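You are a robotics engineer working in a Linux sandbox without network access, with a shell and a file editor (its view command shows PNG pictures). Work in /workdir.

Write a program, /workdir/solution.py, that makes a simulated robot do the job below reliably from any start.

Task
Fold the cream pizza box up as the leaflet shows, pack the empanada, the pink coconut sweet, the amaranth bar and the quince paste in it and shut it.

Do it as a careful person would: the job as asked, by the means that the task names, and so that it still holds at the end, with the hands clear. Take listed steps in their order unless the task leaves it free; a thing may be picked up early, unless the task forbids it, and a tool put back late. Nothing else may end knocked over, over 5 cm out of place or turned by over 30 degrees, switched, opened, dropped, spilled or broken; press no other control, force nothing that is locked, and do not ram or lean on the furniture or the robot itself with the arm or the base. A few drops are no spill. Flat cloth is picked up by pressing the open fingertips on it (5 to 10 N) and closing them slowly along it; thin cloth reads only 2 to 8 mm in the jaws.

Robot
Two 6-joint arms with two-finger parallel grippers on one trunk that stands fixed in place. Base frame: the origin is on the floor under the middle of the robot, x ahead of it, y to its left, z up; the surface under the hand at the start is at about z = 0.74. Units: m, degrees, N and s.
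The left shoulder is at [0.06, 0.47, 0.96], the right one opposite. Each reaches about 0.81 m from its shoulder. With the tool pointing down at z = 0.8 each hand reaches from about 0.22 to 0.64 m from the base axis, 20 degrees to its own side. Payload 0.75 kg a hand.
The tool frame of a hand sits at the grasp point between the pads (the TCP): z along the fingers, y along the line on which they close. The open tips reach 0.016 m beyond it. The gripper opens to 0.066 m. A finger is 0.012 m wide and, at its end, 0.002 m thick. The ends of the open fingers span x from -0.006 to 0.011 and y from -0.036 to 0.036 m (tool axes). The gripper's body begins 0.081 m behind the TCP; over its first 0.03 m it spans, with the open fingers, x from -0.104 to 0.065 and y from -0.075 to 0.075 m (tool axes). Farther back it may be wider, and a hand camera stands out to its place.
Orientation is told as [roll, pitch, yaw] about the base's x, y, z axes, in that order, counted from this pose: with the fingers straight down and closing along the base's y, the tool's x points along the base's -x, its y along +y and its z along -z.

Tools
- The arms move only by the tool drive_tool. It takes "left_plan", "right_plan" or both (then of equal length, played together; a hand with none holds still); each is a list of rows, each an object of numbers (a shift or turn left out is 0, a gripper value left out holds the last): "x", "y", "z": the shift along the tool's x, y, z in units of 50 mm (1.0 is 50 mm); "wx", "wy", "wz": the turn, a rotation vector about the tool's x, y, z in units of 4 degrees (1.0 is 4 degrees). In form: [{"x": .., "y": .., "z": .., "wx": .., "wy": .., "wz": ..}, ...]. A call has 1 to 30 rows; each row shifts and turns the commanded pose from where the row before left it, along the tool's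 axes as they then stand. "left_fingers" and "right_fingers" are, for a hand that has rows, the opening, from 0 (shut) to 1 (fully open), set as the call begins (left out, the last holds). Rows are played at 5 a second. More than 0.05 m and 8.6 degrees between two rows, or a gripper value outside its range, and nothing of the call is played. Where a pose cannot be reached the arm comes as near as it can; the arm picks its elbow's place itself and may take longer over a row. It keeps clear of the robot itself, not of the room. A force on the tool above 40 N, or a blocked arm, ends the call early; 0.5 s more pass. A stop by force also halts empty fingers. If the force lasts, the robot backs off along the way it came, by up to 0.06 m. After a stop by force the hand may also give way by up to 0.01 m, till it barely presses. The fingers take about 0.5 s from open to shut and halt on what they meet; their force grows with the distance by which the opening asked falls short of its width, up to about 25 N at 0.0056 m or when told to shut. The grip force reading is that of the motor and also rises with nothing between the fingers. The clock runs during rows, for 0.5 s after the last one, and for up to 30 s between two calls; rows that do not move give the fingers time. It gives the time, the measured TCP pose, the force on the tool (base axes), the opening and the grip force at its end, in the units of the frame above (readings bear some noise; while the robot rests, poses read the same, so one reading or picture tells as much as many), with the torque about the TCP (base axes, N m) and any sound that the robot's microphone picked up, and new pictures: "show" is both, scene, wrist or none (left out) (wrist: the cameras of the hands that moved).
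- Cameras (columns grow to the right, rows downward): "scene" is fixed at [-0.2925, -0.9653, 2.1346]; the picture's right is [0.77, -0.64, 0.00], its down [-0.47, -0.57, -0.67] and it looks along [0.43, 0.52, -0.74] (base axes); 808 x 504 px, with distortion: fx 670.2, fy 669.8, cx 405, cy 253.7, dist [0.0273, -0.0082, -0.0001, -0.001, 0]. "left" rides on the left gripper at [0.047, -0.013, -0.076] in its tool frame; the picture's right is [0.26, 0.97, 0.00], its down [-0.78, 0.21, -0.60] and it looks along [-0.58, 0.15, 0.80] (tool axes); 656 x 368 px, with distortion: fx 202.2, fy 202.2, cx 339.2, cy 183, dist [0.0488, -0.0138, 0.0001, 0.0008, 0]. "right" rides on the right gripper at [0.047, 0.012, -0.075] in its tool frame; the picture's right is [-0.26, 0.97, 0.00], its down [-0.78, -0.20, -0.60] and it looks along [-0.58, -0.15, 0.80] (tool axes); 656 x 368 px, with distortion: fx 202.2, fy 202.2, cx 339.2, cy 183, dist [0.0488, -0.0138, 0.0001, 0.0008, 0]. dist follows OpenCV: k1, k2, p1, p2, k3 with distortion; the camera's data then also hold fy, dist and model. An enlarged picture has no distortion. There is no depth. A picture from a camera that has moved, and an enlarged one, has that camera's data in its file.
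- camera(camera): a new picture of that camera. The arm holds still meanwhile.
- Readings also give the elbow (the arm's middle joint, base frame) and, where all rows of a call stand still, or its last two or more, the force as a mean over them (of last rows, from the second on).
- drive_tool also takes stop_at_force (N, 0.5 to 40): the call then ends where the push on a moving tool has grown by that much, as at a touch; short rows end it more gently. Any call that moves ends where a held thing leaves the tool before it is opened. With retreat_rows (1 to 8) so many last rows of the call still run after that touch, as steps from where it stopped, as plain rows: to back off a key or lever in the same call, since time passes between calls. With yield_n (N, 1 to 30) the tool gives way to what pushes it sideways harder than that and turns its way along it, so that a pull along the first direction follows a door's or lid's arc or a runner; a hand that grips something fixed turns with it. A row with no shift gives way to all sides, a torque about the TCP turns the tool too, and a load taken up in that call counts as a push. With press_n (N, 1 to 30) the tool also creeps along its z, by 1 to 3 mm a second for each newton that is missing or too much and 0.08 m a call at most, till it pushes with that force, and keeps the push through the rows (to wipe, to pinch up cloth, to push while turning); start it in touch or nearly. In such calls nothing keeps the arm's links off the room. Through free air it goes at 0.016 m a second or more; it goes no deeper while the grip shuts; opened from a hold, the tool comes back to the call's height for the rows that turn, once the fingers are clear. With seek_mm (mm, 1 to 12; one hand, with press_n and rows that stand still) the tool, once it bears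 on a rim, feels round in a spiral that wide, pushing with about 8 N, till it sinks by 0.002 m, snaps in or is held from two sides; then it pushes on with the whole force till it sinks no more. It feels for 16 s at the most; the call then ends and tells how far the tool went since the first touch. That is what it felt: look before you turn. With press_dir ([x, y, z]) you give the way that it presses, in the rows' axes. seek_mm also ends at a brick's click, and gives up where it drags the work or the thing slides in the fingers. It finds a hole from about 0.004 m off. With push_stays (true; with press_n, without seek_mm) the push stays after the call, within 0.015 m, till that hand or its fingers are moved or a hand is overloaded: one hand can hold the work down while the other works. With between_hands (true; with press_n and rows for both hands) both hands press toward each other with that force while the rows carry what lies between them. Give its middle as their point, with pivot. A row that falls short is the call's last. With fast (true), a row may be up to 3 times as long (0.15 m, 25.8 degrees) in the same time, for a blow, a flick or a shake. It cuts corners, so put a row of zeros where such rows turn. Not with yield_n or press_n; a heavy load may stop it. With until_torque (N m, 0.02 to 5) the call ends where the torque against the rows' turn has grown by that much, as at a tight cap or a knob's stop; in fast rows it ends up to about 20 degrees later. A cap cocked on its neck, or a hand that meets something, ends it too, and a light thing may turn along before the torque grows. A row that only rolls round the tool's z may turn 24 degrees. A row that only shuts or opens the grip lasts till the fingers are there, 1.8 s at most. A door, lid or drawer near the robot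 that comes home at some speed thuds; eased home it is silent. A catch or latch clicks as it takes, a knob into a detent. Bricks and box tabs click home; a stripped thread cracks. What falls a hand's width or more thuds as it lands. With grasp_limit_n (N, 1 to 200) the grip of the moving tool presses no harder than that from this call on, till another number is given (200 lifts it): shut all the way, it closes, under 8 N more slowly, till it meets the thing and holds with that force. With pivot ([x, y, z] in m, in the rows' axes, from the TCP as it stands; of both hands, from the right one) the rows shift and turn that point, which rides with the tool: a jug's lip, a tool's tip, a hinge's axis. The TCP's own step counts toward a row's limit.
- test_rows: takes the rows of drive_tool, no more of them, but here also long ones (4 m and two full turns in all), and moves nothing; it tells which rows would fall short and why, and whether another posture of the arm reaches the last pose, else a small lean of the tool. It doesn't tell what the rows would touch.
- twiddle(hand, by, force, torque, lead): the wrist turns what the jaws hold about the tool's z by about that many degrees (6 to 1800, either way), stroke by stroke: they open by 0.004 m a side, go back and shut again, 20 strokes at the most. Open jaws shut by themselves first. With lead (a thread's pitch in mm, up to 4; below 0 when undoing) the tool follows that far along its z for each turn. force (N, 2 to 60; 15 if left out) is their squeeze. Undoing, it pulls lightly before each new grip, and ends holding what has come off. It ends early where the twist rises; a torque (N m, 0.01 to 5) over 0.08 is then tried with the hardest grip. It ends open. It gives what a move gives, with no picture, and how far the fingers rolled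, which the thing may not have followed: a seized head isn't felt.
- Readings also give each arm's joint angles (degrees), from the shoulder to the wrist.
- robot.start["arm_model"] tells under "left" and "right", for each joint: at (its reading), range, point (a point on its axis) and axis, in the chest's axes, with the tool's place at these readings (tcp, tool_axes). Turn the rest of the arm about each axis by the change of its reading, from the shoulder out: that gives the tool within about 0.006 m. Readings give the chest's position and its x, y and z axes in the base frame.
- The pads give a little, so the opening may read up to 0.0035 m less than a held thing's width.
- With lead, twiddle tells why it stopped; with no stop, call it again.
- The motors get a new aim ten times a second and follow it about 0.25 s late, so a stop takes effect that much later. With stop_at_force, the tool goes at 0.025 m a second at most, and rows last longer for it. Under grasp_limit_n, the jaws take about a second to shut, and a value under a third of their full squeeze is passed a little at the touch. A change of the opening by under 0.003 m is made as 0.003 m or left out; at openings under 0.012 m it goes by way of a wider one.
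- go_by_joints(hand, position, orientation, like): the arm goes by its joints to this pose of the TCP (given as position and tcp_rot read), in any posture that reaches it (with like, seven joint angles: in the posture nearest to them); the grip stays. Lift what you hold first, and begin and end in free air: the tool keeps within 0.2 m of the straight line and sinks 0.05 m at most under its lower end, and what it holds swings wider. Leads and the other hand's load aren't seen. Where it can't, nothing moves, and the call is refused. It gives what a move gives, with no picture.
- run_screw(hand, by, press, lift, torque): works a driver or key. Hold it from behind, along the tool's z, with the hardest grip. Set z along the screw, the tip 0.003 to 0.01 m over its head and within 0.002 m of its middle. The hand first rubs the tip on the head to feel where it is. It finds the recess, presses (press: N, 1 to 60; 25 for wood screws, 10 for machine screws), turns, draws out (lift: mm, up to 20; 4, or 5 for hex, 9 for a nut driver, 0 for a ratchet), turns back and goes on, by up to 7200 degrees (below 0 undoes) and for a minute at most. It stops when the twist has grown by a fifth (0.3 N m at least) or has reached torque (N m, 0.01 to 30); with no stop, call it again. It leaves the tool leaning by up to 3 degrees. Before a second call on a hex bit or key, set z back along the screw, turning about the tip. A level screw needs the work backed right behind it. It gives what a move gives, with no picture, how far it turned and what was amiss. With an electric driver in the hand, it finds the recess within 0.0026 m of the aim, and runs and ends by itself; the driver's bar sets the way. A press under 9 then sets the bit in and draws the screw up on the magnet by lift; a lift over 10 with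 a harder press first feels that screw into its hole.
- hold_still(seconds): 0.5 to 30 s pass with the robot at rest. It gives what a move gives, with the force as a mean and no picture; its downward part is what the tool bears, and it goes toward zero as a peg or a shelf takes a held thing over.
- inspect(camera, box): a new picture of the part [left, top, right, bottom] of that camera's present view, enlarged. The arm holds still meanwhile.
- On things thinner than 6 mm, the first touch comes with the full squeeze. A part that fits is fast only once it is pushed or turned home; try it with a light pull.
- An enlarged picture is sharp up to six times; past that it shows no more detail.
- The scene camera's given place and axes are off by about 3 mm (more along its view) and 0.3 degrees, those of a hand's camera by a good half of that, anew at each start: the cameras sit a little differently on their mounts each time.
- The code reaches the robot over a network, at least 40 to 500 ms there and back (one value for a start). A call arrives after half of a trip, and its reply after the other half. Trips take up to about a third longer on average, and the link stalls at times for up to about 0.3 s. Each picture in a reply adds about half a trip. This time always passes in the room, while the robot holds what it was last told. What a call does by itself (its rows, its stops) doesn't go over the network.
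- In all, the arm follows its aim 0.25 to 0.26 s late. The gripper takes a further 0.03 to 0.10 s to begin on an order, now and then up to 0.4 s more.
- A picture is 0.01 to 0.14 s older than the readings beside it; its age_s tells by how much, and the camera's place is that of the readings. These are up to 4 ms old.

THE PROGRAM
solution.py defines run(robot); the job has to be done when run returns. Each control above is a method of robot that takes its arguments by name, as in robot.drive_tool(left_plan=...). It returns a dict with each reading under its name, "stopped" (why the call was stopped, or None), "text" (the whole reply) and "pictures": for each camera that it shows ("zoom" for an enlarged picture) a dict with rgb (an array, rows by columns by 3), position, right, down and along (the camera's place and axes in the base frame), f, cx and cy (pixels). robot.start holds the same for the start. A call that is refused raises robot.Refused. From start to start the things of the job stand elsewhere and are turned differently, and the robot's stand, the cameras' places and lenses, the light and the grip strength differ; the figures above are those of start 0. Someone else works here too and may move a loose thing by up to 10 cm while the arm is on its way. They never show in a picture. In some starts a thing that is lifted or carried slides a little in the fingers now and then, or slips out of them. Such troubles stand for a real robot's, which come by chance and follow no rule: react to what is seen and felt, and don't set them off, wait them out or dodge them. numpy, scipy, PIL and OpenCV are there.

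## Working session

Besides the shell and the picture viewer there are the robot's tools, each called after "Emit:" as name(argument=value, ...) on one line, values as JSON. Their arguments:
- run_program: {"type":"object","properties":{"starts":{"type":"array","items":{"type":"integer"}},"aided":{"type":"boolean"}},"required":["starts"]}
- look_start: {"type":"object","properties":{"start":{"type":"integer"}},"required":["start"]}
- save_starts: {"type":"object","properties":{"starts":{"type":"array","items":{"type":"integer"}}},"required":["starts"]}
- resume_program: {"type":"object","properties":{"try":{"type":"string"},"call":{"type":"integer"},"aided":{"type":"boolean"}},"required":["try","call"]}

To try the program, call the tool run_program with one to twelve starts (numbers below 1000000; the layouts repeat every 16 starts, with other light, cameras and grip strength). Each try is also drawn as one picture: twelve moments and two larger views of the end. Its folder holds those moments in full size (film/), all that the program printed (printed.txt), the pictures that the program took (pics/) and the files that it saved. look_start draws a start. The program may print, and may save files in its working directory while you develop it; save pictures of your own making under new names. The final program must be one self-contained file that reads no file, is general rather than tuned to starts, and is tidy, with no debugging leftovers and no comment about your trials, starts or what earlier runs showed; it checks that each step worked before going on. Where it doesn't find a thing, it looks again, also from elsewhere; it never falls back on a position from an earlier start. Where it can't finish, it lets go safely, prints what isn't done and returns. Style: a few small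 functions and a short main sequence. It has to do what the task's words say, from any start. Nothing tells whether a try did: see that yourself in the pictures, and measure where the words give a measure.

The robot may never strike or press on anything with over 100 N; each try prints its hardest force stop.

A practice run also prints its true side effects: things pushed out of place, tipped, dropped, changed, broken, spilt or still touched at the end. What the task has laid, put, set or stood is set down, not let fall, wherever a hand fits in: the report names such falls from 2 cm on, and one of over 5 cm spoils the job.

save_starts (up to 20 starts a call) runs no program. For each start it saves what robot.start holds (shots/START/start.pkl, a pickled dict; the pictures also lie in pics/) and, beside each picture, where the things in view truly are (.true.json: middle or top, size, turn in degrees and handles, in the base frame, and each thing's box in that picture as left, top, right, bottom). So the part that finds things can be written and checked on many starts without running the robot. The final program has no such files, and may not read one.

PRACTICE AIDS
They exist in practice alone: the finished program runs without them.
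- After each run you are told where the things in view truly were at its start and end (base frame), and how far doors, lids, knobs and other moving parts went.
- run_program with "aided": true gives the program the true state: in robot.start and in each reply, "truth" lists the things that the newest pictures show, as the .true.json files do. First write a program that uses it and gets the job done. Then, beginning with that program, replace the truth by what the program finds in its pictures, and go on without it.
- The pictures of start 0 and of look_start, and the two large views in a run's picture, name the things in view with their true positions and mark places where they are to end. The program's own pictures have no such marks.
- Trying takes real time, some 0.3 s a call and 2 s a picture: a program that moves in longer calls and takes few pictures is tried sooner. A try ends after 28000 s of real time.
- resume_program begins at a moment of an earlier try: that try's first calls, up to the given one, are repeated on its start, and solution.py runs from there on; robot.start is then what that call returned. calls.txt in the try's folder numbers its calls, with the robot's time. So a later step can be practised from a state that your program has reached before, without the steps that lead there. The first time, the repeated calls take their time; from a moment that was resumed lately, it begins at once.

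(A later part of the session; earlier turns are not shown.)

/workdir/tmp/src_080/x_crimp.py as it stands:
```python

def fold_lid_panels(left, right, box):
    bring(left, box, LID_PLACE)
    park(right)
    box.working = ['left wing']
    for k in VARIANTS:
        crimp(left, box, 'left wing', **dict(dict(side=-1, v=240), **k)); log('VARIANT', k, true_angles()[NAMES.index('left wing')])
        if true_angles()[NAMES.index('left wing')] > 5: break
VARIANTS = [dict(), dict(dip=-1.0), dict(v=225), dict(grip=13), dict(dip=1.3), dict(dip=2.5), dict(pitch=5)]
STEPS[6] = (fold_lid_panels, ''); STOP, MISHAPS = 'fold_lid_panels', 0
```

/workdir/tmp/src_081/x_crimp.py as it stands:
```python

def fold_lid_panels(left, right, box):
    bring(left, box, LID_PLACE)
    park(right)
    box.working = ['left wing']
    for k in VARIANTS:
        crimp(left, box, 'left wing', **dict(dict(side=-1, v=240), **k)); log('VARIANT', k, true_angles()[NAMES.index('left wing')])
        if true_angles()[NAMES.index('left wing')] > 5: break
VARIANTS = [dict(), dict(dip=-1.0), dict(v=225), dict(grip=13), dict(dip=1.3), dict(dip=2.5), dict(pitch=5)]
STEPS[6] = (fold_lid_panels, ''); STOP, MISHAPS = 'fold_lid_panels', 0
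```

```bash
cd /workdir; cat src/5_look.py; cat src/dev.py; cat tr.sh lgs.sh at.sh b.sh; ls runs | tail -30; du -sh runs/* | sort -h | tail -20
```

```text
# ---------------------------------------------------------------- looking

# Postures for calibration, as arguments of post(): spread so that every joint's error shows.
STANCES = {
    'left': [(390, 20, 140, 135, 35, 90), (370, 180, 140, 45, 40, 60), (400, 190, 110, 45, 40, 30),
             (300, 320, 80, 90, 40, 30), (370, 120, 110, -135, 35, 30), (370, 230, 80, 135, 15, -30),
             (410, 250, 80, 0, 35, -60), (420, 290, 140, 90, 40, -90), (300, 140, 80, -90, 40, -90)],
    'right': [(360, 90, 140, -90, 40, -90), (360, -40, 80, -45, 40, 0), (390, -200, 110, -90, 40, 30),
              (340, -20, 80, 135, 15, 30), (420, 10, 110, -135, 35, 60), (430, 70, 80, -90, 40, 60),
              (360, 0, 140, -45, 40, 60), (300, -60, 80, 0, 25, 90), (430, -60, 80, 180, 35, 90)]}


def post(T, u, v, z, toward, lean, look=None):
    """Tool pose with the middle between the tips at (u, v, z) of T, the wrist leaning toward one bearing
    and the camera looking toward another, by default the same."""
    R = turn(Z, toward) @ turn(Y, lean) @ turn(Z, 0 if look is None else look - toward) @ DOWN
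    return T @ pose(np.array([u, v, z + 6 * np.sin(np.radians(lean))]) - R @ TIP, R)


def park(arm):
    """Move a hand out of the other's way, with its camera on the working place."""
    arm.travel(post(on_table(320, 20 + 270 * arm.side), 0, 0, 240, 100 * arm.side, 30, -70 * arm.side), grip=66)


def sight(arm, q, view, blank):
    """Fit the blank closely to a picture. If it is plainly seen, give the joints, the camera in the tool's frame,
    and the blank in the camera's frame with its spread."""
    fit = blank.track([view], [3, 3, 3, 1, 1, 1])
    if fit.found > 0.6 and np.trace(fit.spread[:3, :3]) < 8:
        return q, inv(arm.fk(q)) @ view.read, inv(view.T) @ blank.T, fit.spread
    return None


def adjust(arm, box, place, play, sights):
    """Fit the arm's joint offsets, its base, its camera's seat and the blank, which is within play of a place,
    to the sights; tell how many of them agree."""
    require(len(sights) >= 4, f'the {arm.hand} camera does not make out the blank')
    shoulder = pose(arm.pivots[1])
    doubts = np.r_[[3] * 6, 5, 5, 5, 0.35, 0.35, 0.35, 1.5, 1.5, 1.5, 0.2, 0.2, 0.2, play, play, play / 4]
    floor = np.diag([0.25, 0.25, 0.25, 0.07, 0.07, 0.07]) ** 2

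    def misfit(x):
        arm.offsets, arm.base, arm.mount = x[:6], shoulder @ twist(x[6:12]) @ inv(shoulder), twist(x[12:18])
        box.T = place @ pose([x[18], x[19], 0], turn(Z, x[20]))
        errors = [np.linalg.solve(np.linalg.cholesky(spread + floor),
                                  untwist(inv(arm.true(q) @ camera @ arm.mount @ blank) @ box.T))
                  for q, camera, blank, spread in sights]
        return np.concatenate(errors + [x / doubts])

    x = np.zeros(len(doubts))
    for loss in ('soft_l1', 'cauchy'):
        x = least_squares(misfit, x, x_scale=doubts, loss=loss).x
    errors = np.sqrt((misfit(x)[:-len(doubts)].reshape(-1, 6) ** 2).mean(1))
    return (errors < 2).sum()


def calibrate(arm, box, play, least=6):
    """Calibrate an arm and its camera on the flat blank, whose place is known to within play."""
    arm.offsets, arm.base, arm.mount, arm.calibrated, shots, sights = np.zeros(6), np.eye(4), np.eye(4), False, [], []
    for stance in STANCES[arm.hand]:
        arm.travel(post(on_table(0, 0), *stance), 100, grip=66)
        shots.append((arm.q, arm.view()))
    arm.gains = white_balance([view for _, view in shots])
    for q, view in shots:
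        view.balance(arm.gains)
        anywhere = play > 5 and not sights
        blank = box.searched(view, *((240, 180) if anywhere else (60, 12)))
        blank.track([view], [8, 8, 8, 3, 3, 3])
        sights += filter(None, [sight(arm, q, view, blank)])
        if anywhere and sights:
            box.adopt(blank)
    place = box.T
    adjust(arm, box, place, play, sights)
    for q, view in shots:
        view.T = arm.true(q) @ inv(arm.fk(q)) @ view.read @ arm.mount
    sights = list(filter(None, [sight(arm, q, view, box.copy()) for q, view in shots]))
    require(adjust(arm, box, place, play, sights) >= least, f'the pictures of the {arm.hand} camera do not agree')
    arm.calibrated = True


def perceive(arm, box):
    """The share of the box's edges that both hand cameras find, and the state of the box that fits them best."""
    def fitted(start, shift, blurs=(1, 0.4, 0.1), cost=0):
        seen = start.copy()
        fit = seen.track(views, [shift, shift, 0.8, 0.2, 0.2, shift / 3], blurs)
        return fit.score - cost, fit, seen

    views, prior = [each.view() for each in (arm, arm.other) if each.calibrated], box.copy()
    prior.doubts = np.minimum(np.hypot(box.doubts, box.slacks), np.maximum(box.doubts, 5.5))
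    best = lambda results: max(results, key=lambda result: result[0])
    score, fit, seen = best([fitted(prior, 2.5), fitted(prior, 8, cost=2)])
    if fit.found < 0.5:
        moved = [prior.searched(view, 120, 36) for view in views]
        score, fit, seen = best([(score, fit, seen)] + [fitted(start, 8, cost=12) for start in moved])
    chain = [NAMES.index(name) for name in box.working]
    if chain and box.doubts[chain[-1]] >= 6 and fit.support[chain[-1]] < 0.35:
        results, start = [(score, fit, seen)], seen.copy()
        start.doubts = prior.doubts.copy()
        start.doubts[chain] = 7
        for start.angles[chain] in product(*[np.arange(0, min(box.angles[i] + 80, 170 / len(chain) + 10), 18) for i in chain]):
            results.append(fitted(start, 2, (1, 0.2), cost=4))
        score, fit, seen = best(results)
    return fit.found, seen


def look(arm, box):
    """Bring the belief about the box up to date; tell whether it was found."""
    found, seen = perceive(arm, box)
    if found > 0.35:
        box.adopt(seen)
    return found > 0.35


def find(arm, box):
    """Look for the box from high up, from several places."""
    for name in box.working:
        box.expect(name, doubt=12)
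    for x, y, toward, lean, looking in ((350, 120, 120, 15, -20), (330, 200, 90, 25, -60), (300, 50, 160, 20, 30)):
        arm.travel(post(on_table(x, 20 + y * arm.side), 0, 0, 240, toward * arm.side, lean, looking * arm.side), 240, grip=66)
        if look(arm, box):
            return
    raise Mishap('the box cannot be found')


def approach(arm, box, goal, height=110, **options):
    """Go to goal() from above, having seen from there that the box is still in its place."""
    for _ in range(3):
        T = goal()
        arm.travel(up(T, max(TABLE + height - T[2, 3], 0)), height, **options)
        if not look(arm, box):
            inspect(arm, box, height + 40)
        if gap(T, goal())[0] < 15:
            return arm.move(goal())
    raise Mishap('the box does not keep its place')


def inspect(arm, box, height=110):
    """Rise and see what has come of the work; rise further if the box is not made out."""
    for rise in (max(TABLE + height - arm.goal[2, 3], 0), 50):
        arm.move(up(arm.goal, rise))
        if look(arm, box):
            return
    raise Mishap('the box is not where it was')


def confirm(arm, box):
    """Look from too near to measure well: keep the belief unless the box has plainly been moved."""
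    found, seen = perceive(arm, box)
    if (gap(box.T, seen.T) < (11, 4)).all():
        return found > 0.15
    if found > 0.35:
        box.adopt(seen)
    return found > 0.35



# ================================================================ development hooks
import os, pickle, sys, time
np.set_printoptions(precision=1, suppress=True, linewidth=250)
LOG = open('log.txt', 'a')
def log(*a): print(*a, file=LOG, flush=True)
SH = dict(zip(NAMES, '- FW WT IW BW LID LF SL FL BL WL SR FR BR WR'.split()))
D = dict(truth={}, fresh=set(), G=None, n=0, time=0, T=None, said=np.zeros(len(NAMES)))
RESCUE, RESCUE_FOOD, STOP, MISHAPS = False, False, None, 4
def tname(n): return 'cream pizza box ' + {'flap': 'lid flap', 'left wing': 'left lid wing', 'right wing': 'right lid wing'}.get(n, n)
def where(skip=('look', 'perceive', 'confirm', 'approach', 'inspect', 'bend', '<lambda>', 'run', 'call', 'play', 'move', 'travel', 'send', 'dump', 'note', 'wait')):
    f, out = sys._getframe(1), []
    while f:
        c = f.f_code.co_name
        if f.f_code.co_filename == where.__code__.co_filename and c not in skip and not c.startswith('dev_'):
            k = f.f_locals.get('name', f.f_locals.get('wall', '')) if len(out) == 0 else ''
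            out.append(c + (':' + SH.get(k, k)[:4] if isinstance(k, str) and k else ''))
        f = f.f_back
    return out[0] if out else ''
class Spy:
    def __init__(s, robot): s.robot, s.start, s.Refused = robot, robot.start, robot.Refused; s.note(robot.start)
    def note(s, r):
        D['time'] = r.get('time', D['time']); D['reply'] = r
        T = {t['name']: t for t in r.get('truth', [])}
        D['truth'].update(T); D['fresh'] |= set(T)
        if 'cream pizza box' in T:
            b = T['cream pizza box']; yaw = np.radians(b['yaw'])
            A, B = [(0, 0)], [b['centre'][:2]]
            for n, p in {'left side': (-81.5, 0), 'right side': (81.5, 0), 'front wall': (0, -86.5), 'back wall': (0, 86.7)}.items():
                if tname(n) in T: A.append(p); B.append(T[tname(n)]['pivot'][:2])
            A, B = np.array(A), 1000 * np.array(B); a, c = A - A.mean(0), B - B.mean(0)
            if len(A) > 2: yaw = np.clip(np.arctan2((a[:, 0] * c[:, 1] - a[:, 1] * c[:, 0]).sum(), (a * c).sum()), yaw - .0087, yaw + .0087)
            R = turn(Z, np.degrees(yaw)); D['T'] = pose(np.r_[B.mean(0) - R[:2, :2] @ A.mean(0), TABLE], R)
        if r.get('stopped'): log('  STOP', where(), r['stopped'][:70])
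        for l in r.get('text', '').split('\n'):
            if 'heard' in l or 'short' in l: log('  TEXT', D['time'], l[:160])
    def __getattr__(s, n):
        def dev_call(**k):
            try: r = getattr(s.robot, n)(**k)
            except s.Refused as e: log('  REFUSED', where(), str(e)[:200]); raise
            s.note(r); return r
        return dev_call
def true_angles(): return np.array([D['truth'].get(tname(n), {}).get('now', 0.) for n in NAMES])
def said(every=False):
    A = true_angles(); s = ' '.join('%s%d' % (SH[n], round(a)) for n, a, o in zip(NAMES, A, D['said']) if abs(a - o) > 2.5 or every and abs(a) > 2)
    D['said'] = np.where(np.abs(A - D['said']) > 2.5, A, D['said']); return s
TRACE = open('trace.txt', 'a')
call0 = Arm.call
def dev_traced(arm, control, **k):
    out = call0(arm, control, **k); r = D['reply']; f = sys._getframe(1)
    while f.f_code.co_name in ('call', 'play', 'move', 'travel', 'send', 'wait', 'dev_traced'): f = f.f_back
    s = '%6.1f %s:%d %s%s' % (r['time'], where(), f.f_lineno, arm.hand[0], {'drive_tool': len(k.get(arm.hand + '_plan', [])), 'go_by_joints': 'J'}.get(control, 'W'))
    if D['T'] is not None and D['G'] is not None:
        B = inv(D['G'] @ D['T']); I = lambda v: ','.join('%.0f' % x for x in v); P = lambda v: '%.0f,%.0f,%.1f' % tuple(v)
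        A = true_angles(); old = D.get('traced', 0 * A); D['traced'] = np.where(np.abs(A - old) > 1, A, old); b = np.r_[D['T'][:2, 3], heading(D['T'])]
        s += ' +[%s] -[%s] w%.1f g%.0f F[%s]' % (P(apply(B, arm.tip(1))), P(apply(B, arm.tip(-1))), arm.width, r[arm.hand + '_grasp_force'], I(r[arm.hand + '_ft_force']))
        s += ' |F|%.0f/%.0f ' % tuple(np.linalg.norm(r[a.hand + '_ft_force']) for a in (arm, arm.other))
        s += ' '.join('%s%d' % (SH[n], round(a)) for n, a, o in zip(NAMES, A, old) if abs(a - o) > 1)
        if np.abs((b - D.get('box', 0 * b)) / [1.5, 1.5, 1]).max() > 1: s += ' box' + I(b); D['box'] = b
    print(s, out[:40], file=TRACE, flush=True); return out
Arm.call = dev_traced
view0 = Arm.view
def dev_view(arm):
    p = arm.robot.camera(camera=arm.hand)['pictures'][arm.hand]; C = arm.T @ inv(arm.fk(arm.q))
    v = View(p, arm.gains, C, arm.mount); D.setdefault('views', []).append(((p, arm.gains, C, arm.mount), arm.hand, arm.q, arm.width)); return v
Arm.view = dev_view
def dump(kind, **k):
    os.makedirs('data', exist_ok=True); D['n'] += 1
    pickle.dump(dict(k, views=D['views'], true=D['T'], G=D['G'], A=true_angles(), fresh=np.array([tname(n) in D['fresh'] for n in NAMES]), truth=D['truth'], tag=where()), open('data/%03d_%s.pkl' % (D['n'], kind), 'wb'))
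perceive0 = perceive
def dev_look(arm, real):
    D['views'], D['fresh'] = [], set(); prior = real.copy()
    found, box = perceive0(arm, real); ok = found > 0.35
    dump('look', prior=prior.__dict__, args=((), {}))
    if D['T'] is None: log(D['n'], where(), '%.2f' % found); return found, box
    T, A = D['G'] @ D['T'], true_angles(); fresh = np.array([tname(n) in D['fresh'] for n in NAMES])
    e, da = untwist(inv(T) @ box.T)[[0, 1, 5]], (box.angles - A) * fresh
    bad = not ok or np.abs(e / [3, 3, 1.7]).max() > 1 or np.abs(da).max() > 6
    moved = untwist(inv(prior.T) @ T)[[0, 1, 5]]; s = said()
    if bad or s or np.abs(moved / [5, 5, 2.5]).max() > 1:
        log(D['n'], where(), s, *(['moved %s' % moved.round().astype(int)] if np.abs(moved / [5, 5, 2.5]).max() > 1 else []),
            *(['| OFF' if ok else '| LOST %.2f' % found, e.round().astype(int), *['%s%+d' % (SH[n], d) for n, d in zip(NAMES, da) if abs(d) > 6]] if bad else []))
    return found, box
perceive = dev_look
locate0 = locate
def true_food(food):
    t = D['truth'].get(food.name)
    return None if t is None else D['G'] @ pose([1000 * t['centre'][0], 1000 * t['centre'][1], 1000 * t['foot_top_z'][0]], turn(Z, t['yaw']))
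def dev_locate(view, food, near, reach, least=1):
    D['views'] = D['views'][-1:]; score, _ = spot(view, food, near, reach); T = locate0(view, food, near, reach, least); R = true_food(food)
    dump('food', food=food.name, near=near, reach=reach)
    if R is None: log(D['n'], where(), food.name[:4], '%.2f' % score, None if T is None else T[:3, 3].round()); return T
    e = None if T is None else untwist(inv(R) @ T)[[0, 1, 2, 5]]
    if e is not None: e[3] = (e[3] + 90) % 180 - 90 if food.symmetry > 1 else 0
    if (e is None) != (where() == 'packed' and np.abs(apply(inv(D['G'] @ D['T']), R[:3, 3])).max() > 80) or e is not None and np.abs(e / [4, 4, 4, 6]).max() > 1 or where() == 'packed' and score > .2: log(D['n'], where(), food.name[:4], '%.2f' % score, None if e is None else e.round().astype(int), apply(inv(D['G'] @ D['T']), R[:3, 3]).round().astype(int), round(heading(R)))
    return R if RESCUE_FOOD and food.name in D['fresh'] and (e is None or np.abs(e / [5, 8, 4, 8]).max() > 1) else T
locate = dev_locate
take0, put0 = take, put
def dev_take(arm, *a): T = take0(arm, *a); log('  BLOCKED' if T is None else '  width %.1f z %.1f' % (arm.width, apply(T, TIP)[2] - TABLE)); return T
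take = dev_take
calibrate0 = calibrate
def dev_calibrate(arm, box, play, *a):
    D['views'] = []; before = box.T
    try: calibrate0(arm, box, play, *a)
    finally:
        dump('cal', before=before, play=play, start={k: v for k, v in arm.robot.start.items() if k != 'truth'})
        if D['T'] is not None and play > 5: D['G'] = box.T @ inv(D['T'])
        log('cal', arm.hand, arm.offsets, untwist(arm.mount), *([untwist(inv(D['T']) @ box.T)[[0, 1, 5]]] if D['T'] is not None else []))
calibrate = dev_calibrate
def zoom(robot, box, half=130):
    c = D['scene']; v = apply(box.T, [0, 0, 20]) / 1000 - c['position']; z = v @ c['along']
    u, w, h = c['cx'] + c['f'] * (v @ c['right']) / z, c['cy'] + c['f'] * (v @ c['down']) / z, c['f'] * half / 1000 / z
    robot.inspect(camera='scene', box=[int(max(0, u - h * 1.6)), int(max(0, w - h)), int(min(808, u + h * 1.6)), int(min(504, w + h))])
def mark(name, left, right, box):
    left.robot.camera(camera='scene'); r = left.robot.hold_still(seconds=0.5)
    log('MARK', name, r['time'], *([D['T'][:2, 3].round(), round(heading(D['T'])), said(True)] if D['T'] is not None else []), time.strftime('%M:%S'))
    state = dict(name=name, arms=[{k: v for k, v in a.__dict__.items() if k not in ('robot', 'other')} for a in (left, right)], box=box.__dict__, D={k: v for k, v in D.items() if k not in ('views', 'reply')})
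    pickle.dump(state, open('/workdir/tmp/marks/%.1f_%.4f.pkl' % (r['time'], r['left_position'][0]), 'wb'))
def resumed(robot):
    s = robot.start
    off = lambda f: abs(float(f.split('_')[0]) - s['time']) + 1000 * abs(float(f.split('_')[1][:-4]) - s['left_position'][0])
    f = min(os.listdir('/workdir/tmp/marks'), key=off); assert off(f) < 1.5, f
    m = pickle.load(open('/workdir/tmp/marks/' + f, 'rb')); D.update(m['D'])
    left, right, box = Arm.__new__(Arm), Arm.__new__(Arm), Box(np.eye(4)); box.__dict__.update(m['box'])
    for a, b, d in zip((left, right), (right, left), m['arms']): a.__dict__.update(dict(calibrated=True), **d, robot=robot, other=b)
    return left, right, box, m['name']
def run(robot):
    robot = Spy(robot); names = [s.__name__ for s, _ in STEPS]; first = 0
    if robot.start['time'] > 0:
        left, right, box, name = resumed(robot); first = names.index(name) + 1
    else:
        left, right = Arm(robot, 'left'), Arm(robot, 'right'); left.other, right.other = right, left
        box = Box(on_table(430, 100)); D['scene'] = {k: v for k, v in robot.start['pictures']['scene'].items() if k != 'rgb'}
    def dev_step(step):
        def dev_wrapped(*a):
            try: step(*a)
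            except Mishap as e:
                import traceback
                zoom(robot, box); robot.camera(camera='scene')
                log('MISHAP', e, '<'.join('%s:%d' % (f.name, f.lineno) for f in traceback.extract_tb(e.__traceback__)[:0:-1] if f.name not in ('require', '<lambda>') and f.name[:4] != 'dev_'), said(True))
                D['mishaps'] = D.get('mishaps', 0) + 1
                if D['mishaps'] > MISHAPS: raise StopIteration
                raise
        dev_wrapped.__name__ = step.__name__
        if step.__name__ == 'calibrate_left': globals()['calibrate_left'] = dev_wrapped
        return dev_wrapped
    for step, _ in STEPS[first:]:
        try:
            if not attempt(dev_step(step), left, right, box): return log('FAILED', step.__name__)
        except StopIteration: return log('FAILED', step.__name__)
        mark(step.__name__, left, right, box)
        if step.__name__ == STOP: break
    else: withdraw(left, right); robot.camera(camera='scene'); log('END', said(True))
    zoom(robot, box)
mark0 = mark
def mark(name, left, right, box):
    mark0(name, left, right, box)
    if name == 'pack' and D['T'] is not None: log('FOODS', *['%s %s y%d t%d;' % (f.name[:4], apply(inv(D['G'] @ D['T']), true_food(f)[:3, 3]).round().astype(int), D['truth'][f.name]['yaw'], D['truth'][f.name]['tilt']) for f in FOODS])
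#!/bin/bash
# tr.sh RUNDIR regex
grep -E "$2" /workdir/runs/$1/trace.txt | awk '!/ lJ | rJ /' | sed -E 's/^ *[0-9.]+ [a-z_]+//; s/stopped in row.*/STOP/; s/ \|F\|[0-9]+\// H/' | cut -c1-140
#!/bin/bash
# ./lgs.sh RUN [regex] -> the lines of note in all logs of a run
cd /workdir; for D in runs/$1_*/; do echo "== $D"; grep -E "${2:-MISHAP|FAILED|STOP|REFUSED|LOST|TEXT|MARK shut|^cal}" $D/log.txt | cut -c1-${3:-170}; grep -A12 Traceback $D/printed.txt | tail -3; done
#!/bin/bash
cd /workdir; for D in $(ls -td runs/*/); do t=$(grep "^MARK $1 " $D/log.txt 2>/dev/null | tail -1 | cut -d' ' -f3); if [ -n "$t" ]; then echo $(basename $D) $(awk -v t=$t '$4=="hold_still" && ($2-t)^2<0.02 {print $1}' $D/calls.txt); break; fi; done
#!/bin/bash
# ./b.sh [dev [extra.py]] -> solution.py
cd /workdir/src; F="$(ls [1-8]_*.py)"; [ -n "$1" ] && F="$F dev.py $2"; cat $F > ../solution.py; python3 -m py_compile ../solution.py; date +%T
093_start256
093_start265
094_start249
095_start249
096_start249
097_start249
098_start211
098_start222
098_start233
098_start240
098_start249
098_start256
099_start211
099_start222
099_start233
099_start240
099_start249
099_start256
100_start256
100_start257
100_start258
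100_start259
100_start260
100_start261
100_start262
100_start263
100_start264
100_start265
100_start266
100_start269
109M	runs/080_start147
116M	runs/092_start240
145M	runs/093_start249
147M	runs/093_start208
150M	runs/093_start265
154M	runs/093_start233
156M	runs/093_start240
166M	runs/093_start256
236M	runs/100_start256
270M	runs/100_start264
276M	runs/100_start263
281M	runs/100_start257
286M	runs/100_start265
286M	runs/100_start266
287M	runs/100_start269
291M	runs/100_start262
293M	runs/100_start259
294M	runs/100_start261
315M	runs/100_start260
524M	runs/100_start258
```

```bash
cd /workdir; sed -n '/fold_lid_panels/,$p' runs/100_start258/log.txt | cut -c1-210 | head -90
```

```text
MISHAP the left wing does not stay folded bend:1485<fold_lid_panels:1558 FW89 WT89 IW90 LF11 SL90 FL90 BL90 SR90 FR90 BR89 WR15
82 crimp:WL  moved [10  0  0]
84 crimp:WL WL5
MISHAP the left wing does not stay folded bend:1485<fold_lid_panels:1558 FW89 WT89 IW90 LF11 SL90 FL90 BL90 WL5 SR90 FR90 BR89 WR15
MISHAP the box does not slide to its working place bring:887<fold_lid_panels:1554 FW89 WT89 IW90 LF11 SL90 FL90 BL90 WL5 SR90 FR90 BR89 WR15
144 crimp:WL WL12
175 sweep:WL BL93 WL115
176 sweep:WL WL148
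177 sweep:WL WL153
178 sweep:WL WL92
180 sweep:WR BR93 WR104
181 sweep:WR WR148
182 sweep:WR WR158
183 sweep:WR WR95
185 sweep:LF LF77
186 sweep:LF LF99
188 sweep:LF LF61
MARK fold_lid_panels 1946.8 [417. -34.] 8 FW89 WT89 IW90 LF61 SL89 FL90 BL93 WL92 SR90 FR90 BR93 WR95 36:55
189 bring BL90 BR89 | OFF [0 0 0] BL+7
190 bring  | OFF [ 0 -1  0] BL+6
MISHAP the box does not slide to its working place bring:887<open_lid:1570 FW89 WT89 IW90 LF60 SL89 FL90 BL90 WL92 SR90 FR90 BR89 WR95
MISHAP the box does not slide to its working place bring:887<open_lid:1570 FW89 WT89 IW90 LF60 SL89 FL90 BL90 WL92 SR90 FR90 BR89 WR95
FAILED open_lid
```

```bash
cd /workdir; rm -rf runs/093_*/data runs/09[4-9]*/data; grep -n "" runs/100_start258/log.txt | sed -n '/MARK fold_back_ears/,+16p' | cut -c1-200; ./tr.sh 100_start258 'crimp:WL' | head -70
```

```text
39:MARK fold_back_ears 836.9 [400.  31.] 2 FW89 WT89 IW90 SL90 FL90 BL90 SR90 FR90 BR89 10:07
40:61 bring  moved [4 7 1]
41:67 crimp:WR WR5 moved [-6 -2  2]
42:69 crimp:WR WR15
43:71 crimp:LF LF11
44:75 crimp:WL  moved [10 -1  0]
45:MISHAP the left wing does not stay folded bend:1485<fold_lid_panels:1558 FW89 WT89 IW90 LF11 SL90 FL90 BL90 SR90 FR90 BR89 WR15
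46:82 crimp:WL  moved [10  0  0]
47:84 crimp:WL WL5
48:MISHAP the left wing does not stay folded bend:1485<fold_lid_panels:1558 FW89 WT89 IW90 LF11 SL90 FL90 BL90 WL5 SR90 FR90 BR89 WR15
49:MISHAP the box does not slide to its working place bring:887<fold_lid_panels:1554 FW89 WT89 IW90 LF11 SL90 FL90 BL90 WL5 SR90 FR90 BR89 WR15
50:144 crimp:WL WL12
51:175 sweep:WL BL93 WL115
52:176 sweep:WL WL148
53:177 sweep:WL WL153
54:178 sweep:WL WL92
55:180 sweep:WR BR93 WR104
:WL:750 l20 +[-58,239,84.9] -[-124,239,82.0] w66.0 g0 F[8,-12,-4] H0  
:WL:754 l3 +[-58,239,14.3] -[-124,240,11.1] w66.0 g0 F[3,-3,4] H1  
:WL:916 l3 +[-58,240,3.0] -[-124,240,-0.2] w66.0 g0 F[1,-0,8] H1  
:WL:917 l1 +[-59,240,3.0] -[-124,240,-0.2] w65.5 g0 F[5,-6,27] H1  
:WL:920 l6 +[-62,240,2.5] -[-117,240,-0.1] w55.0 g10 F[-9,7,22] H1  
:WL:920 l6 +[-62,240,2.5] -[-117,240,0.8] w55.0 g10 F[-10,7,19] H1 WL1 
:WL:920 l2 +[-62,240,2.8] -[-116,240,8.4] w54.5 g10 F[-11,8,20] H1 WL12 
:WL:920 l2 +[-63,240,3.1] -[-108,240,14.0] w47.0 g0 F[-8,7,17] H1 WL0 
:WL:920 l2 +[-62,240,3.2] -[-102,240,18.5] w43.2 g0 F[-8,6,16] H1  box400,-39,5 
:WL:927 l3 +[-61,240,2.8] -[-118,240,14.7] w58.0 g0 F[3,-9,8] H1  box403,-39,5 
:WL:928 l2 +[-61,241,5.1] -[-123,241,17.8] w63.3 g0 F[4,-6,-8] H0  
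:WL:931 l5 +[-58,241,49.1] -[-122,241,62.1] w66.0 g0 F[-2,2,-8] H1  
:WL:933 l4 +[22,241,77.7] -[-43,241,90.4] w66.0 g0 F[-10,8,2] H1  
:WL:761 l1 +[23,242,78.1] -[-42,242,90.8] w66.0 g0 F[-11,8,0] H1  
:WL:750 l5 +[-55,239,85.7] -[-121,240,81.4] w66.0 g0 F[8,-10,-5] H1  box404,-39,5 
:WL:754 l3 +[-57,240,14.1] -[-123,239,9.4] w66.0 g0 F[2,-2,4] H1  
:WL:916 l3 +[-58,241,4.7] -[-124,240,-0.1] w65.8 g0 F[-0,2,8] H0  
:WL:917 l1 +[-58,240,4.3] -[-124,240,-0.0] w65.5 g0 F[2,-2,19] H1  
:WL:920 l6 +[-71,240,2.4] -[-122,240,-0.3] w51.5 g8 F[-15,5,29] H1  
:WL:920 l6 +[-71,240,2.5] -[-117,241,0.7] w46.0 g0 F[-15,8,23] H1  
:WL:920 l2 +[-72,240,2.7] -[-118,240,6.7] w45.7 g0 F[-14,7,21] H1  
:WL:920 l2 +[-72,240,2.7] -[-116,240,12.8] w45.5 g0 F[-14,6,20] H1  
:WL:920 l2 +[-71,240,3.0] -[-113,240,18.8] w45.0 g0 F[-16,7,20] H1  
:WL:927 l3 +[-71,240,3.0] -[-128,240,13.8] w58.0 g0 F[4,-10,7] H0  box412,-40,5 
:WL:928 l2 +[-70,243,5.1] -[-132,243,16.8] w63.0 g0 F[5,-7,-7] H1  
:WL:931 l5 +[-67,241,48.3] -[-131,241,60.2] w66.0 g0 F[-2,1,-8] H1  
:WL:933 l4 +[13,242,78.2] -[-52,242,90.0] w66.0 g0 F[-11,9,0] H0  
:WL:761 l1 +[14,242,78.4] -[-51,242,90.2] w66.0 g0 F[-10,9,1] H2  
:WL:750 l6 +[-57,240,84.2] -[-123,240,82.1] w66.0 g0 F[8,-11,-4] H1  
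:WL:754 l3 +[-56,240,14.3] -[-122,240,11.9] w66.0 g0 F[2,-3,5] H1  
:WL:916 l3 +[-56,241,3.9] -[-122,241,1.2] w66.0 g0 F[3,-2,6] H1  
:WL:917 l1 +[-56,242,2.5] -[-122,241,0.2] w66.0 g0 F[-3,2,22] H0  
:WL:920 l6 +[-57,241,2.5] -[-117,242,0.6] w60.0 g10 F[-6,7,19] H1 WL1 
:WL:920 l6 +[-57,241,2.6] -[-117,242,1.6] w59.7 g10 F[-8,8,19] H1 WL3 
:WL:920 l2 +[-56,242,2.8] -[-109,242,9.1] w53.5 g1 F[-2,6,16] H1 WL0 
:WL:920 l2 +[-56,241,3.0] -[-100,242,13.9] w45.5 g0 F[-4,6,15] H1  
:WL:920 l2 +[-56,241,3.2] -[-98,241,19.8] w45.2 g0 F[-7,6,14] H1  
:WL:927 l3 +[-56,241,3.0] -[-113,241,15.3] w58.7 g0 F[8,-7,7] H1  
:WL:928 l2 +[-59,243,3.6] -[-120,243,17.5] w62.8 g0 F[2,-1,-8] H1  
:WL:931 l6 +[-55,240,48.0] -[-119,240,62.0] w65.8 g0 F[-2,1,-8] H1  
:WL:933 l4 +[25,241,77.3] -[-39,241,91.1] w65.8 g0 F[-13,9,0] H1  
:WL:761 l1 +[26,241,77.5] -[-38,241,91.3] w65.8 g0 F[-11,9,0] H0  
:WL:750 l14 +[-58,240,84.6] -[-123,239,81.5] w65.8 g0 F[1,-2,5] H3  
:WL:754 l3 +[-58,240,13.5] -[-123,240,10.2] w65.8 g0 F[1,-3,4] H3  
:WL:916 l3 +[-58,241,3.1] -[-124,240,-0.1] w65.8 g0 F[1,-2,9] H3  
:WL:917 l1 +[-58,241,3.0] -[-123,240,-0.2] w65.5 g0 F[6,-6,28] H3  
:WL:920 l6 +[-61,241,2.6] -[-115,241,-0.0] w54.8 g10 F[-10,7,22] H3  
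:WL:920 l6 +[-61,241,2.7] -[-116,241,1.0] w54.8 g10 F[-10,7,20] H2 WL2 
:WL:920 l2 +[-61,241,2.9] -[-115,241,8.3] w54.2 g9 F[-9,6,21] H3 WL12 
:WL:920 l2 +[-62,240,2.9] -[-108,240,13.8] w47.0 g0 F[-7,6,17] H3 WL0 
:WL:920 l2 +[-62,240,3.3] -[-102,241,18.5] w43.0 g0 F[-8,7,18] H3  
:WL:927 l3 +[-61,240,2.9] -[-118,241,14.9] w58.0 g0 F[3,-7,8] H3  
:WL:928 l2 +[-62,242,4.8] -[-123,242,17.5] w63.0 g0 F[5,-6,-8] H3  box415,-41,5 
:WL:931 l5 +[-58,241,48.9] -[-122,241,61.7] w66.0 g0 F[-2,2,-8] H2  
:WL:933 l4 +[21,241,76.8] -[-44,241,89.7] w66.0 g0 F[-11,9,1] H2  
:WL:761 l1 +[22,241,77.1] -[-43,241,90.0] w66.0 g0 F[-11,7,2] H2  
:WL:750 l5 +[-58,240,85.5] -[-124,240,81.4] w66.0 g0 F[9,-10,-4] H1  
:WL:754 l3 +[-58,239,15.3] -[-123,239,10.7] w66.0 g0 F[3,-2,4] H2  
:WL:916 l3 +[-58,240,4.7] -[-124,239,0.1] w66.0 g0 F[1,-0,11] H2  
:WL:917 l1 +[-58,240,4.3] -[-124,239,-0.0] w65.8 g0 F[3,-2,22] H1  
:WL:920 l6 +[-69,239,3.0] -[-123,240,-0.1] w54.2 g7 F[-18,9,30] H2  
:WL:920 l6 +[-70,239,2.7] -[-117,239,0.6] w46.2 g0 F[-13,7,22] H2  
:WL:920 l2 +[-70,239,2.7] -[-116,239,6.6] w46.0 g0 F[-14,7,23] H1  
:WL:920 l2 +[-71,239,2.9] -[-115,239,12.9] w45.5 g0 F[-15,6,20] H2  
:WL:920 l2 +[-71,239,3.2] -[-113,239,19.0] w45.0 g0 F[-15,6,20] H1  
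:WL:927 l3 +[-71,239,3.0] -[-128,239,13.5] w58.3 g0 F[5,-10,7] H2  box424,-41,4 
:WL:928 l2 +[-69,241,5.0] -[-132,241,16.7] w63.3 g0 F[4,-5,-8] H2  
:WL:931 l5 +[-65,240,49.0] -[-130,240,60.7] w66.0 g0 F[-2,2,-7] H2  
:WL:933 l4 +[13,241,77.3] -[-52,241,88.8] w66.0 g0 F[-11,9,1] H1  
:WL:761 l1 +[14,241,77.6] -[-51,240,89.1] w66.0 g0 F[-12,10,1] H1  
```

```bash
cd /workdir; grep -E ' bring' runs/100_start258/trace.txt | awk '$1>1000' | head -60 | cut -c1-170
```

```text
1152.3 bring:750 l22 +[0,190,104.7] -[0,190,104.7] w0.0 g26 F[-2,0,3] |F|4/4  
1154.8 bring:754 l4 +[2,191,15.8] -[2,191,15.8] w0.0 g26 F[3,-2,5] |F|6/4  
1156.2 bring:876 l4 +[1,191,5.3] -[1,191,5.3] w0.0 g26 F[-3,4,5] |F|7/3  
1157.0 bring:877 l1 +[1,190,4.9] -[1,190,4.9] w0.0 g26 F[-0,-0,12] |F|12/3  
1158.2 bring:880 l3 +[-0,192,4.8] -[-0,192,4.8] w0.0 g27 F[14,-8,10] |F|19/2  box416,-34,5 
1159.2 bring:880 l2 +[-1,192,4.7] -[-1,192,4.7] w0.0 g26 F[-8,13,19] |F|24/4  
1160.2 bring:884 l2 +[0,192,32.5] -[0,192,32.5] w0.0 g25 F[10,-6,-9] |F|15/3  
1161.5 bring:885 l3 +[-32,194,102.5] -[34,189,103.0] w65.8 g0 F[-2,1,-8] |F|8/3  
1162.3 bring:761 l1 +[-32,194,102.8] -[34,189,103.3] w65.8 g0 F[0,1,-8] |F|8/2  
1165.6 bring:750 l1 +[-32,194,104.6] -[34,189,105.0] w65.8 g0 F[-1,0,-9] |F|9/2  
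1168.2 bring:750 l4 +[0,225,103.9] -[0,225,103.9] w0.0 g24 F[11,-8,-5] |F|14/3  
1170.5 bring:754 l4 +[1,226,14.3] -[1,226,14.3] w0.0 g24 F[2,-2,5] |F|6/2  
1171.9 bring:876 l4 +[-1,227,5.2] -[-1,227,5.2] w0.0 g24 F[-9,5,8] |F|13/2  box416,-36,5 
1172.7 bring:877 l1 +[-1,226,5.0] -[-1,226,5.0] w0.0 g25 F[-5,3,16] |F|17/1  
1174.0 bring:880 l3 +[-1,227,4.5] -[-1,227,4.5] w0.0 g24 F[-17,9,22] |F|30/2  box419,-38,5 
1175.0 bring:880 l2 +[0,227,4.7] -[0,227,4.7] w0.0 g24 F[-17,6,20] |F|27/3  box423,-39,5 
1176.0 bring:884 l2 +[-2,227,31.2] -[-2,227,31.2] w0.0 g25 F[6,-5,-7] |F|11/2  
1177.2 bring:885 l3 +[-35,229,101.2] -[31,223,100.3] w66.0 g0 F[-3,0,-8] |F|9/2  
1178.0 bring:761 l1 +[-35,229,102.2] -[31,223,101.3] w66.0 g0 F[-2,0,-8] |F|9/2  
1181.1 bring:750 l1 +[-34,229,103.7] -[31,223,102.8] w66.0 g0 F[-2,1,-9] |F|9/1  
1183.0 bring:750 l4 +[1,190,105.0] -[1,190,105.0] w0.0 g25 F[-4,4,2] |F|6/2  
1185.4 bring:754 l4 +[2,188,15.9] -[2,188,15.9] w0.0 g26 F[3,-1,4] |F|5/2  
1186.8 bring:876 l4 +[2,189,5.5] -[2,189,5.5] w0.0 g25 F[-5,4,4] |F|8/2  
1187.6 bring:877 l1 +[2,188,5.0] -[2,188,5.0] w0.0 g26 F[-4,3,11] |F|12/1  
1188.8 bring:880 l3 +[0,190,4.8] -[0,190,4.8] w0.0 g25 F[16,-7,11] |F|21/1  box413,-32,6 
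1189.8 bring:880 l2 +[1,190,4.8] -[1,190,4.8] w0.0 g26 F[-9,14,19] |F|26/1  box414,-36,6 
1191.0 bring:884 l2 +[1,192,31.6] -[1,192,31.6] w0.0 g26 F[9,-7,-9] |F|14/1  
1192.2 bring:885 l3 +[-31,195,101.9] -[34,189,102.2] w65.8 g0 F[-1,1,-7] |F|7/1  
1193.0 bring:761 l1 +[-31,194,102.4] -[35,189,102.8] w65.8 g0 F[-0,0,-8] |F|8/3  
1196.3 bring:750 l1 +[-31,194,104.0] -[35,189,104.5] w65.8 g0 F[-1,0,-8] |F|8/1  
1198.1 bring:750 l4 +[-1,225,104.2] -[-1,225,104.2] w0.0 g26 F[9,-8,-5] |F|13/1  
1200.5 bring:754 l4 +[0,226,14.6] -[0,226,14.6] w0.0 g26 F[2,-2,5] |F|6/1  
1201.9 bring:876 l4 +[1,226,5.3] -[1,226,5.3] w0.0 g26 F[-6,5,7] |F|11/1  
1202.7 bring:877 l1 +[1,226,4.9] -[1,226,4.9] w0.0 g26 F[-2,4,16] |F|17/1  
1204.0 bring:880 l3 +[1,226,4.5] -[1,226,4.5] w0.0 g26 F[-17,8,20] |F|28/1  box418,-38,5 
1205.0 bring:880 l2 +[1,227,4.7] -[1,227,4.7] w0.0 g26 F[-17,5,20] |F|27/1  box424,-39,5 
1206.0 bring:884 l2 +[0,226,31.8] -[0,226,31.8] w0.0 g26 F[10,-5,-8] |F|14/2  
1207.2 bring:885 l3 +[-33,230,102.0] -[32,224,101.3] w65.8 g0 F[-1,1,-8] |F|8/2  
1208.0 bring:761 l1 +[-33,230,102.6] -[33,224,102.0] w65.8 g0 F[-2,-0,-8] |F|8/1  
1211.1 bring:750 l1 +[-33,230,104.4] -[33,223,103.7] w65.8 g0 F[-2,1,-8] |F|8/1  
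1212.9 bring:750 l4 +[-0,191,105.2] -[-0,191,105.2] w0.0 g24 F[-10,9,2] |F|13/1  
1215.5 bring:754 l4 +[-1,190,14.9] -[-1,190,14.9] w0.0 g25 F[1,-0,4] |F|4/1  
1217.0 bring:876 l4 +[-1,191,5.4] -[-1,191,5.4] w0.0 g25 F[-6,5,6] |F|10/1  
1217.8 bring:877 l1 +[-1,190,5.1] -[-1,190,5.1] w0.0 g25 F[-3,-0,13] |F|13/1  
1219.0 bring:880 l3 +[-3,192,5.0] -[-3,192,5.0] w0.0 g25 F[15,-8,11] |F|20/1  box416,-33,6 
1220.0 bring:880 l2 +[-2,192,4.7] -[-2,192,4.7] w0.0 g25 F[-5,13,20] |F|24/1  box416,-36,6 
1221.0 bring:884 l2 +[-2,192,31.8] -[-2,192,31.8] w0.0 g24 F[9,-8,-7] |F|14/2  
1222.2 bring:885 l3 +[-36,195,101.1] -[30,190,101.3] w66.0 g0 F[-2,0,-8] |F|8/1  
1223.0 bring:761 l1 +[-36,195,101.6] -[30,190,101.8] w66.0 g0 F[-1,-1,-8] |F|8/1  
1226.3 bring:750 l1 +[-35,195,104.4] -[30,190,104.6] w66.0 g0 F[-0,0,-8] |F|8/1  
1228.4 bring:750 l4 +[-1,226,104.2] -[-1,226,104.2] w0.0 g26 F[11,-8,-4] |F|14/1  
1230.8 bring:754 l4 +[-1,226,15.2] -[-1,226,15.2] w0.0 g26 F[3,-2,5] |F|6/1  
1232.3 bring:876 l4 +[-3,227,5.1] -[-3,227,5.1] w0.0 g26 F[-9,6,8] |F|13/1  
1233.1 bring:877 l1 +[-1,227,4.7] -[-1,227,4.7] w0.0 g26 F[-2,3,16] |F|16/1  
1234.3 bring:880 l3 +[-1,228,4.6] -[-1,228,4.6] w0.0 g26 F[-17,7,21] |F|28/1  box420,-39,6 
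1235.3 bring:880 l2 +[-1,228,4.8] -[-1,228,4.8] w0.0 g26 F[-16,4,20] |F|26/1  box426,-39,5 
1236.3 bring:884 l2 +[-2,227,32.3] -[-2,227,32.3] w0.0 g26 F[10,-5,-7] |F|13/1  
1237.5 bring:885 l3 +[-36,230,102.0] -[30,224,101.2] w65.8 g0 F[-1,1,-6] |F|6/2  
1238.4 bring:761 l1 +[-35,230,103.1] -[30,224,102.3] w65.8 g0 F[-1,2,-8] |F|9/1  
1241.5 bring:750 l1 +[-35,230,105.0] -[30,224,104.2] w65.8 g0 F[-1,2,-8] |F|8/1  
```

```bash
cd /workdir; cat src/x_crimp.py; cat tmp/cf.py; for d in runs/100_*; do echo -n "$d: "; for p in SR SL IW WR LF WL; do echo -n "$p $(grep -c "crimp:$p:917" $d/trace.txt) "; done; echo " bring $(grep -c 'bring:877' $d/trace.txt) t=$(tail -1 $d/trace.txt | cut -c1-7)"; done
```

```text
def trial(left, box, panels):
    for name, side, v in panels:
        box.working = [name]
        for k in range(3):
            crimp(left, box, name, k, side, v); log('VARIANT', name, k, true_angles()[NAMES.index(name)])
            if true_angles()[NAMES.index(name)] > 4: break
def fold_lid_panels(left, right, box):
    if not D.get('ready'):
        bring(left, box, LID_PLACE)
        park(right)
    trial(left, box, (('right wing', 1, 240), ('flap', 1, None), ('left wing', -1, 240)))
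def fold_sides(left, right, box):
    bring(left, box, SIDES_PLACE)
    park(right)
    trial(left, box, (('right side', 1, 55), ('left side', -1, 30)))
    bring(left, box, LID_PLACE)
    trial(left, box, (('right wing', 1, 240), ('flap', 1, None), ('left wing', -1, 240)))
    raise StopIteration
STEPS[6] = (fold_lid_panels, ''); STEPS[2] = (fold_sides, ''); STOP, MISHAPS = 'fold_lid_panels', 0
"""force sequence and result of each crimp of one panel"""
import re,glob,sys
for f in sorted(sum([glob.glob('runs/%s_*/trace.txt'%r) for r in sys.argv[2:]],[])):
    seq=[];res=[];iw='0';mx=0
    for l in open(f):
        if ' crimp:'+sys.argv[1] not in l:
            if seq: res.append(' '.join(seq)+' max%d>%s'%(mx,iw)); seq=[]; mx=0
            continue
        m=re.search(r'\|F\|(\d+)/(\d+)(.*)',l); a=re.search(sys.argv[1]+r'(-?\d+)',m[3]); z=float(re.search(r'\+\[[^]]*,([-\d.]+)\]',l)[1]); z2=float(re.search(r'-\[[^]]*,([-\d.]+)\]',l)[1])
        if a: iw=a[1]; mx=max(mx,int(iw))
        if min(z,z2)<9 and int(m[1])>15 or 'stopped' in l: seq.append('STOP' if 'stopped' in l else m[1])
        if min(z,z2)>40 and seq: res.append(' '.join(seq)+' max%d>%s'%(mx,iw)); seq=[]; mx=0
    print(f[5:17],' | '.join(res))
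runs/100_start256: SR 1 SL 1 IW 3 WR 1 LF 1 WL 1  bring 8 t=1526.1 
runs/100_start257: SR 1 SL 1 IW 2 WR 1 LF 1 WL 1  bring 6 t=1412.4 
runs/100_start258: SR 1 SL 1 IW 5 WR 3 LF 1 WL 7  bring 75 t=2451.5 
runs/100_start259: SR 1 SL 3 IW 2 WR 1 LF 1 WL 1  bring 8 t=1548.0 
runs/100_start260: SR 2 SL 1 IW 3 WR 2 LF 1 WL 4  bring 7 t=1944.6 
runs/100_start261: SR 1 SL 1 IW 3 WR 1 LF 1 WL 1  bring 7 t=1444.6 
runs/100_start262: SR 1 SL 1 IW 2 WR 1 LF 1 WL 1  bring 6 t=1440.2 
runs/100_start263: SR 2 SL 1 IW 2 WR 1 LF 1 WL 1  bring 4 t=1519.8 
runs/100_start264: SR 1 SL 1 IW 2 WR 1 LF 1 WL 1  bring 5 t=1494.4 
runs/100_start265: SR 3 SL 1 IW 2 WR 3 LF 1 WL 1  bring 6 t=1775.7 
runs/100_start266: SR 1 SL 1 IW 2 WR 1 LF 1 WL 1  bring 5 t=1481.4 
runs/100_start269: SR 2 SL 1 IW 2 WR 1 LF 1 WL 1  bring 9 t=1726.9 
```

```bash
cd /workdir; for s in 256 257 259 260 261 262; do echo "== $s"; ./tr.sh 100_start$s 'crimp:WL:(917|920)' | cut -c1-100 | head -24; done
```

```text
== 256
:WL:917 l1 +[-58,242,3.3] -[-123,242,0.2] w65.7 g0 F[4,-5,24] H2  
:WL:920 l6 +[-59,242,2.9] -[-118,242,0.3] w58.9 g12 F[-12,11,24] H2  
:WL:920 l6 +[-59,242,3.0] -[-118,242,1.3] w58.9 g12 F[-10,8,21] H1 WL2 
:WL:920 l2 +[-59,242,2.9] -[-118,242,8.5] w58.5 g10 F[-10,7,20] H1 WL12 
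:WL:920 l2 +[-59,242,3.3] -[-115,242,16.7] w57.4 g10 F[-12,9,22] H1 WL24 
:WL:920 l2 +[-59,242,3.6] -[-111,242,24.0] w55.9 g12 F[-14,10,22] H1 WL35 
== 257
:WL:917 l1 +[-58,241,2.7] -[-124,241,-0.2] w65.8 g0 F[4,-4,22] H1  
:WL:920 l6 +[-60,241,2.6] -[-117,242,0.0] w57.1 g9 F[-8,5,20] H2  
:WL:920 l6 +[-60,241,2.6] -[-117,242,1.0] w56.9 g10 F[-9,7,20] H2 WL2 
:WL:920 l2 +[-60,241,2.7] -[-116,241,8.6] w56.3 g10 F[-12,6,20] H2 WL12 
:WL:920 l2 +[-60,241,3.0] -[-114,241,16.0] w55.4 g10 F[-12,6,19] H1 WL23 
:WL:920 l2 +[-60,240,3.3] -[-110,241,23.0] w54.1 g10 F[-14,8,21] H2 WL34 
== 259
:WL:917 l1 +[-57,241,3.6] -[-122,241,0.5] w64.9 g0 F[7,-7,23] H2  
:WL:920 l6 +[-58,241,3.0] -[-116,242,0.3] w57.9 g9 F[-11,7,23] H1  box385,-45,-0 
:WL:920 l6 +[-58,241,3.0] -[-116,241,1.2] w57.9 g12 F[-12,7,22] H2 WL2 
:WL:920 l2 +[-58,240,3.2] -[-115,241,8.7] w57.4 g12 F[-13,9,23] H1 WL12 
:WL:920 l2 +[-58,241,3.5] -[-113,241,16.8] w56.3 g12 F[-14,8,22] H1 WL24 
:WL:920 l2 +[-58,241,3.4] -[-109,241,23.5] w55.0 g11 F[-16,8,24] H2 WL35 
== 260
:WL:917 l1 +[-59,240,3.0] -[-124,240,0.1] w65.5 g0 F[5,-6,25] H1  
:WL:920 l6 +[-62,240,2.9] -[-117,240,0.4] w54.8 g10 F[-12,8,22] H1  
:WL:920 l6 +[-62,240,2.9] -[-116,240,1.2] w54.8 g10 F[-11,8,21] H1 WL1 
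:WL:920 l2 +[-62,240,2.9] -[-116,241,8.6] w54.2 g10 F[-12,9,22] H1 WL12 
:WL:920 l2 +[-62,240,3.1] -[-108,241,13.6] w46.7 g0 F[-7,4,17] H1 WL0 
:WL:920 l2 +[-62,240,3.3] -[-102,241,18.4] w42.9 g0 F[-8,5,15] H1  
:WL:917 l1 +[-61,242,4.2] -[-126,242,0.2] w65.8 g0 F[2,0,26] H0  
:WL:920 l6 +[-68,242,3.2] -[-127,242,0.1] w58.9 g2 F[-2,1,5] H1  STOP
:WL:917 l1 +[-58,240,3.1] -[-124,241,0.0] w65.5 g0 F[2,-5,18] H1  
:WL:920 l6 +[-61,240,2.9] -[-116,241,0.1] w55.7 g9 F[-12,6,23] H2  box395,-47,0 
:WL:920 l6 +[-61,240,2.7] -[-116,241,1.1] w55.4 g10 F[-10,6,18] H1 WL2 
:WL:920 l2 +[-61,240,2.9] -[-115,241,8.8] w55.1 g10 F[-14,6,19] H1 WL13 
:WL:920 l2 +[-61,240,3.1] -[-113,241,15.9] w54.2 g10 F[-14,8,21] H1 WL22 
:WL:920 l2 +[-61,240,3.4] -[-103,241,19.6] w45.5 g0 F[-8,3,16] H1 WL5 
:WL:917 l1 +[-61,242,2.9] -[-126,241,0.5] w65.5 g0 F[-3,1,22] H0  
:WL:920 l6 +[-60,242,2.7] -[-117,242,0.7] w56.3 g8 F[-7,5,22] H1  
:WL:920 l6 +[-59,242,2.9] -[-115,242,2.1] w56.0 g8 F[-4,3,21] H1 WL7 
:WL:920 l4 +[-60,242,3.1] -[-113,243,14.2] w54.8 g9 F[-11,10,21] H1 WL25 
:WL:920 l4 +[-64,241,3.8] -[-102,242,21.5] w41.2 g0 F[-4,6,11] H1 WL9 box395,-48,1 
:WL:920 l4 +[-64,241,4.1] -[-92,242,27.6] w37.1 g0 F[-11,8,13] H2  
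== 261
:WL:917 l1 +[-58,240,3.4] -[-124,240,0.3] w65.2 g0 F[7,-8,21] H2  
:WL:920 l6 +[-61,240,2.8] -[-117,241,0.3] w56.2 g10 F[-9,6,21] H3  
:WL:920 l6 +[-61,240,2.9] -[-117,241,1.3] w56.2 g10 F[-10,6,19] H1 WL2 
:WL:920 l2 +[-61,240,2.9] -[-116,240,8.7] w55.6 g10 F[-10,7,22] H1 WL12 
:WL:920 l2 +[-61,240,3.3] -[-115,241,16.3] w54.8 g10 F[-12,6,20] H1 WL23 
:WL:920 l2 +[-61,240,3.3] -[-111,240,23.0] w53.6 g10 F[-15,8,22] H1 WL34 
== 262
:WL:917 l1 +[-60,242,3.1] -[-125,242,0.2] w65.8 g0 F[0,-1,27] H2  
:WL:920 l6 +[-61,241,2.9] -[-117,241,0.3] w55.9 g12 F[-13,11,23] H2  
:WL:920 l6 +[-60,241,3.0] -[-116,242,1.0] w55.9 g12 F[-10,8,21] H2 WL1 
:WL:920 l2 +[-60,241,3.0] -[-115,241,8.4] w55.4 g10 F[-12,10,22] H1 WL12 
:WL:920 l2 +[-60,241,3.3] -[-113,242,16.2] w54.4 g11 F[-13,9,23] H0 WL23 
:WL:920 l2 +[-60,241,3.7] -[-110,241,23.1] w53.2 g10 F[-15,9,23] H1 WL34 
```

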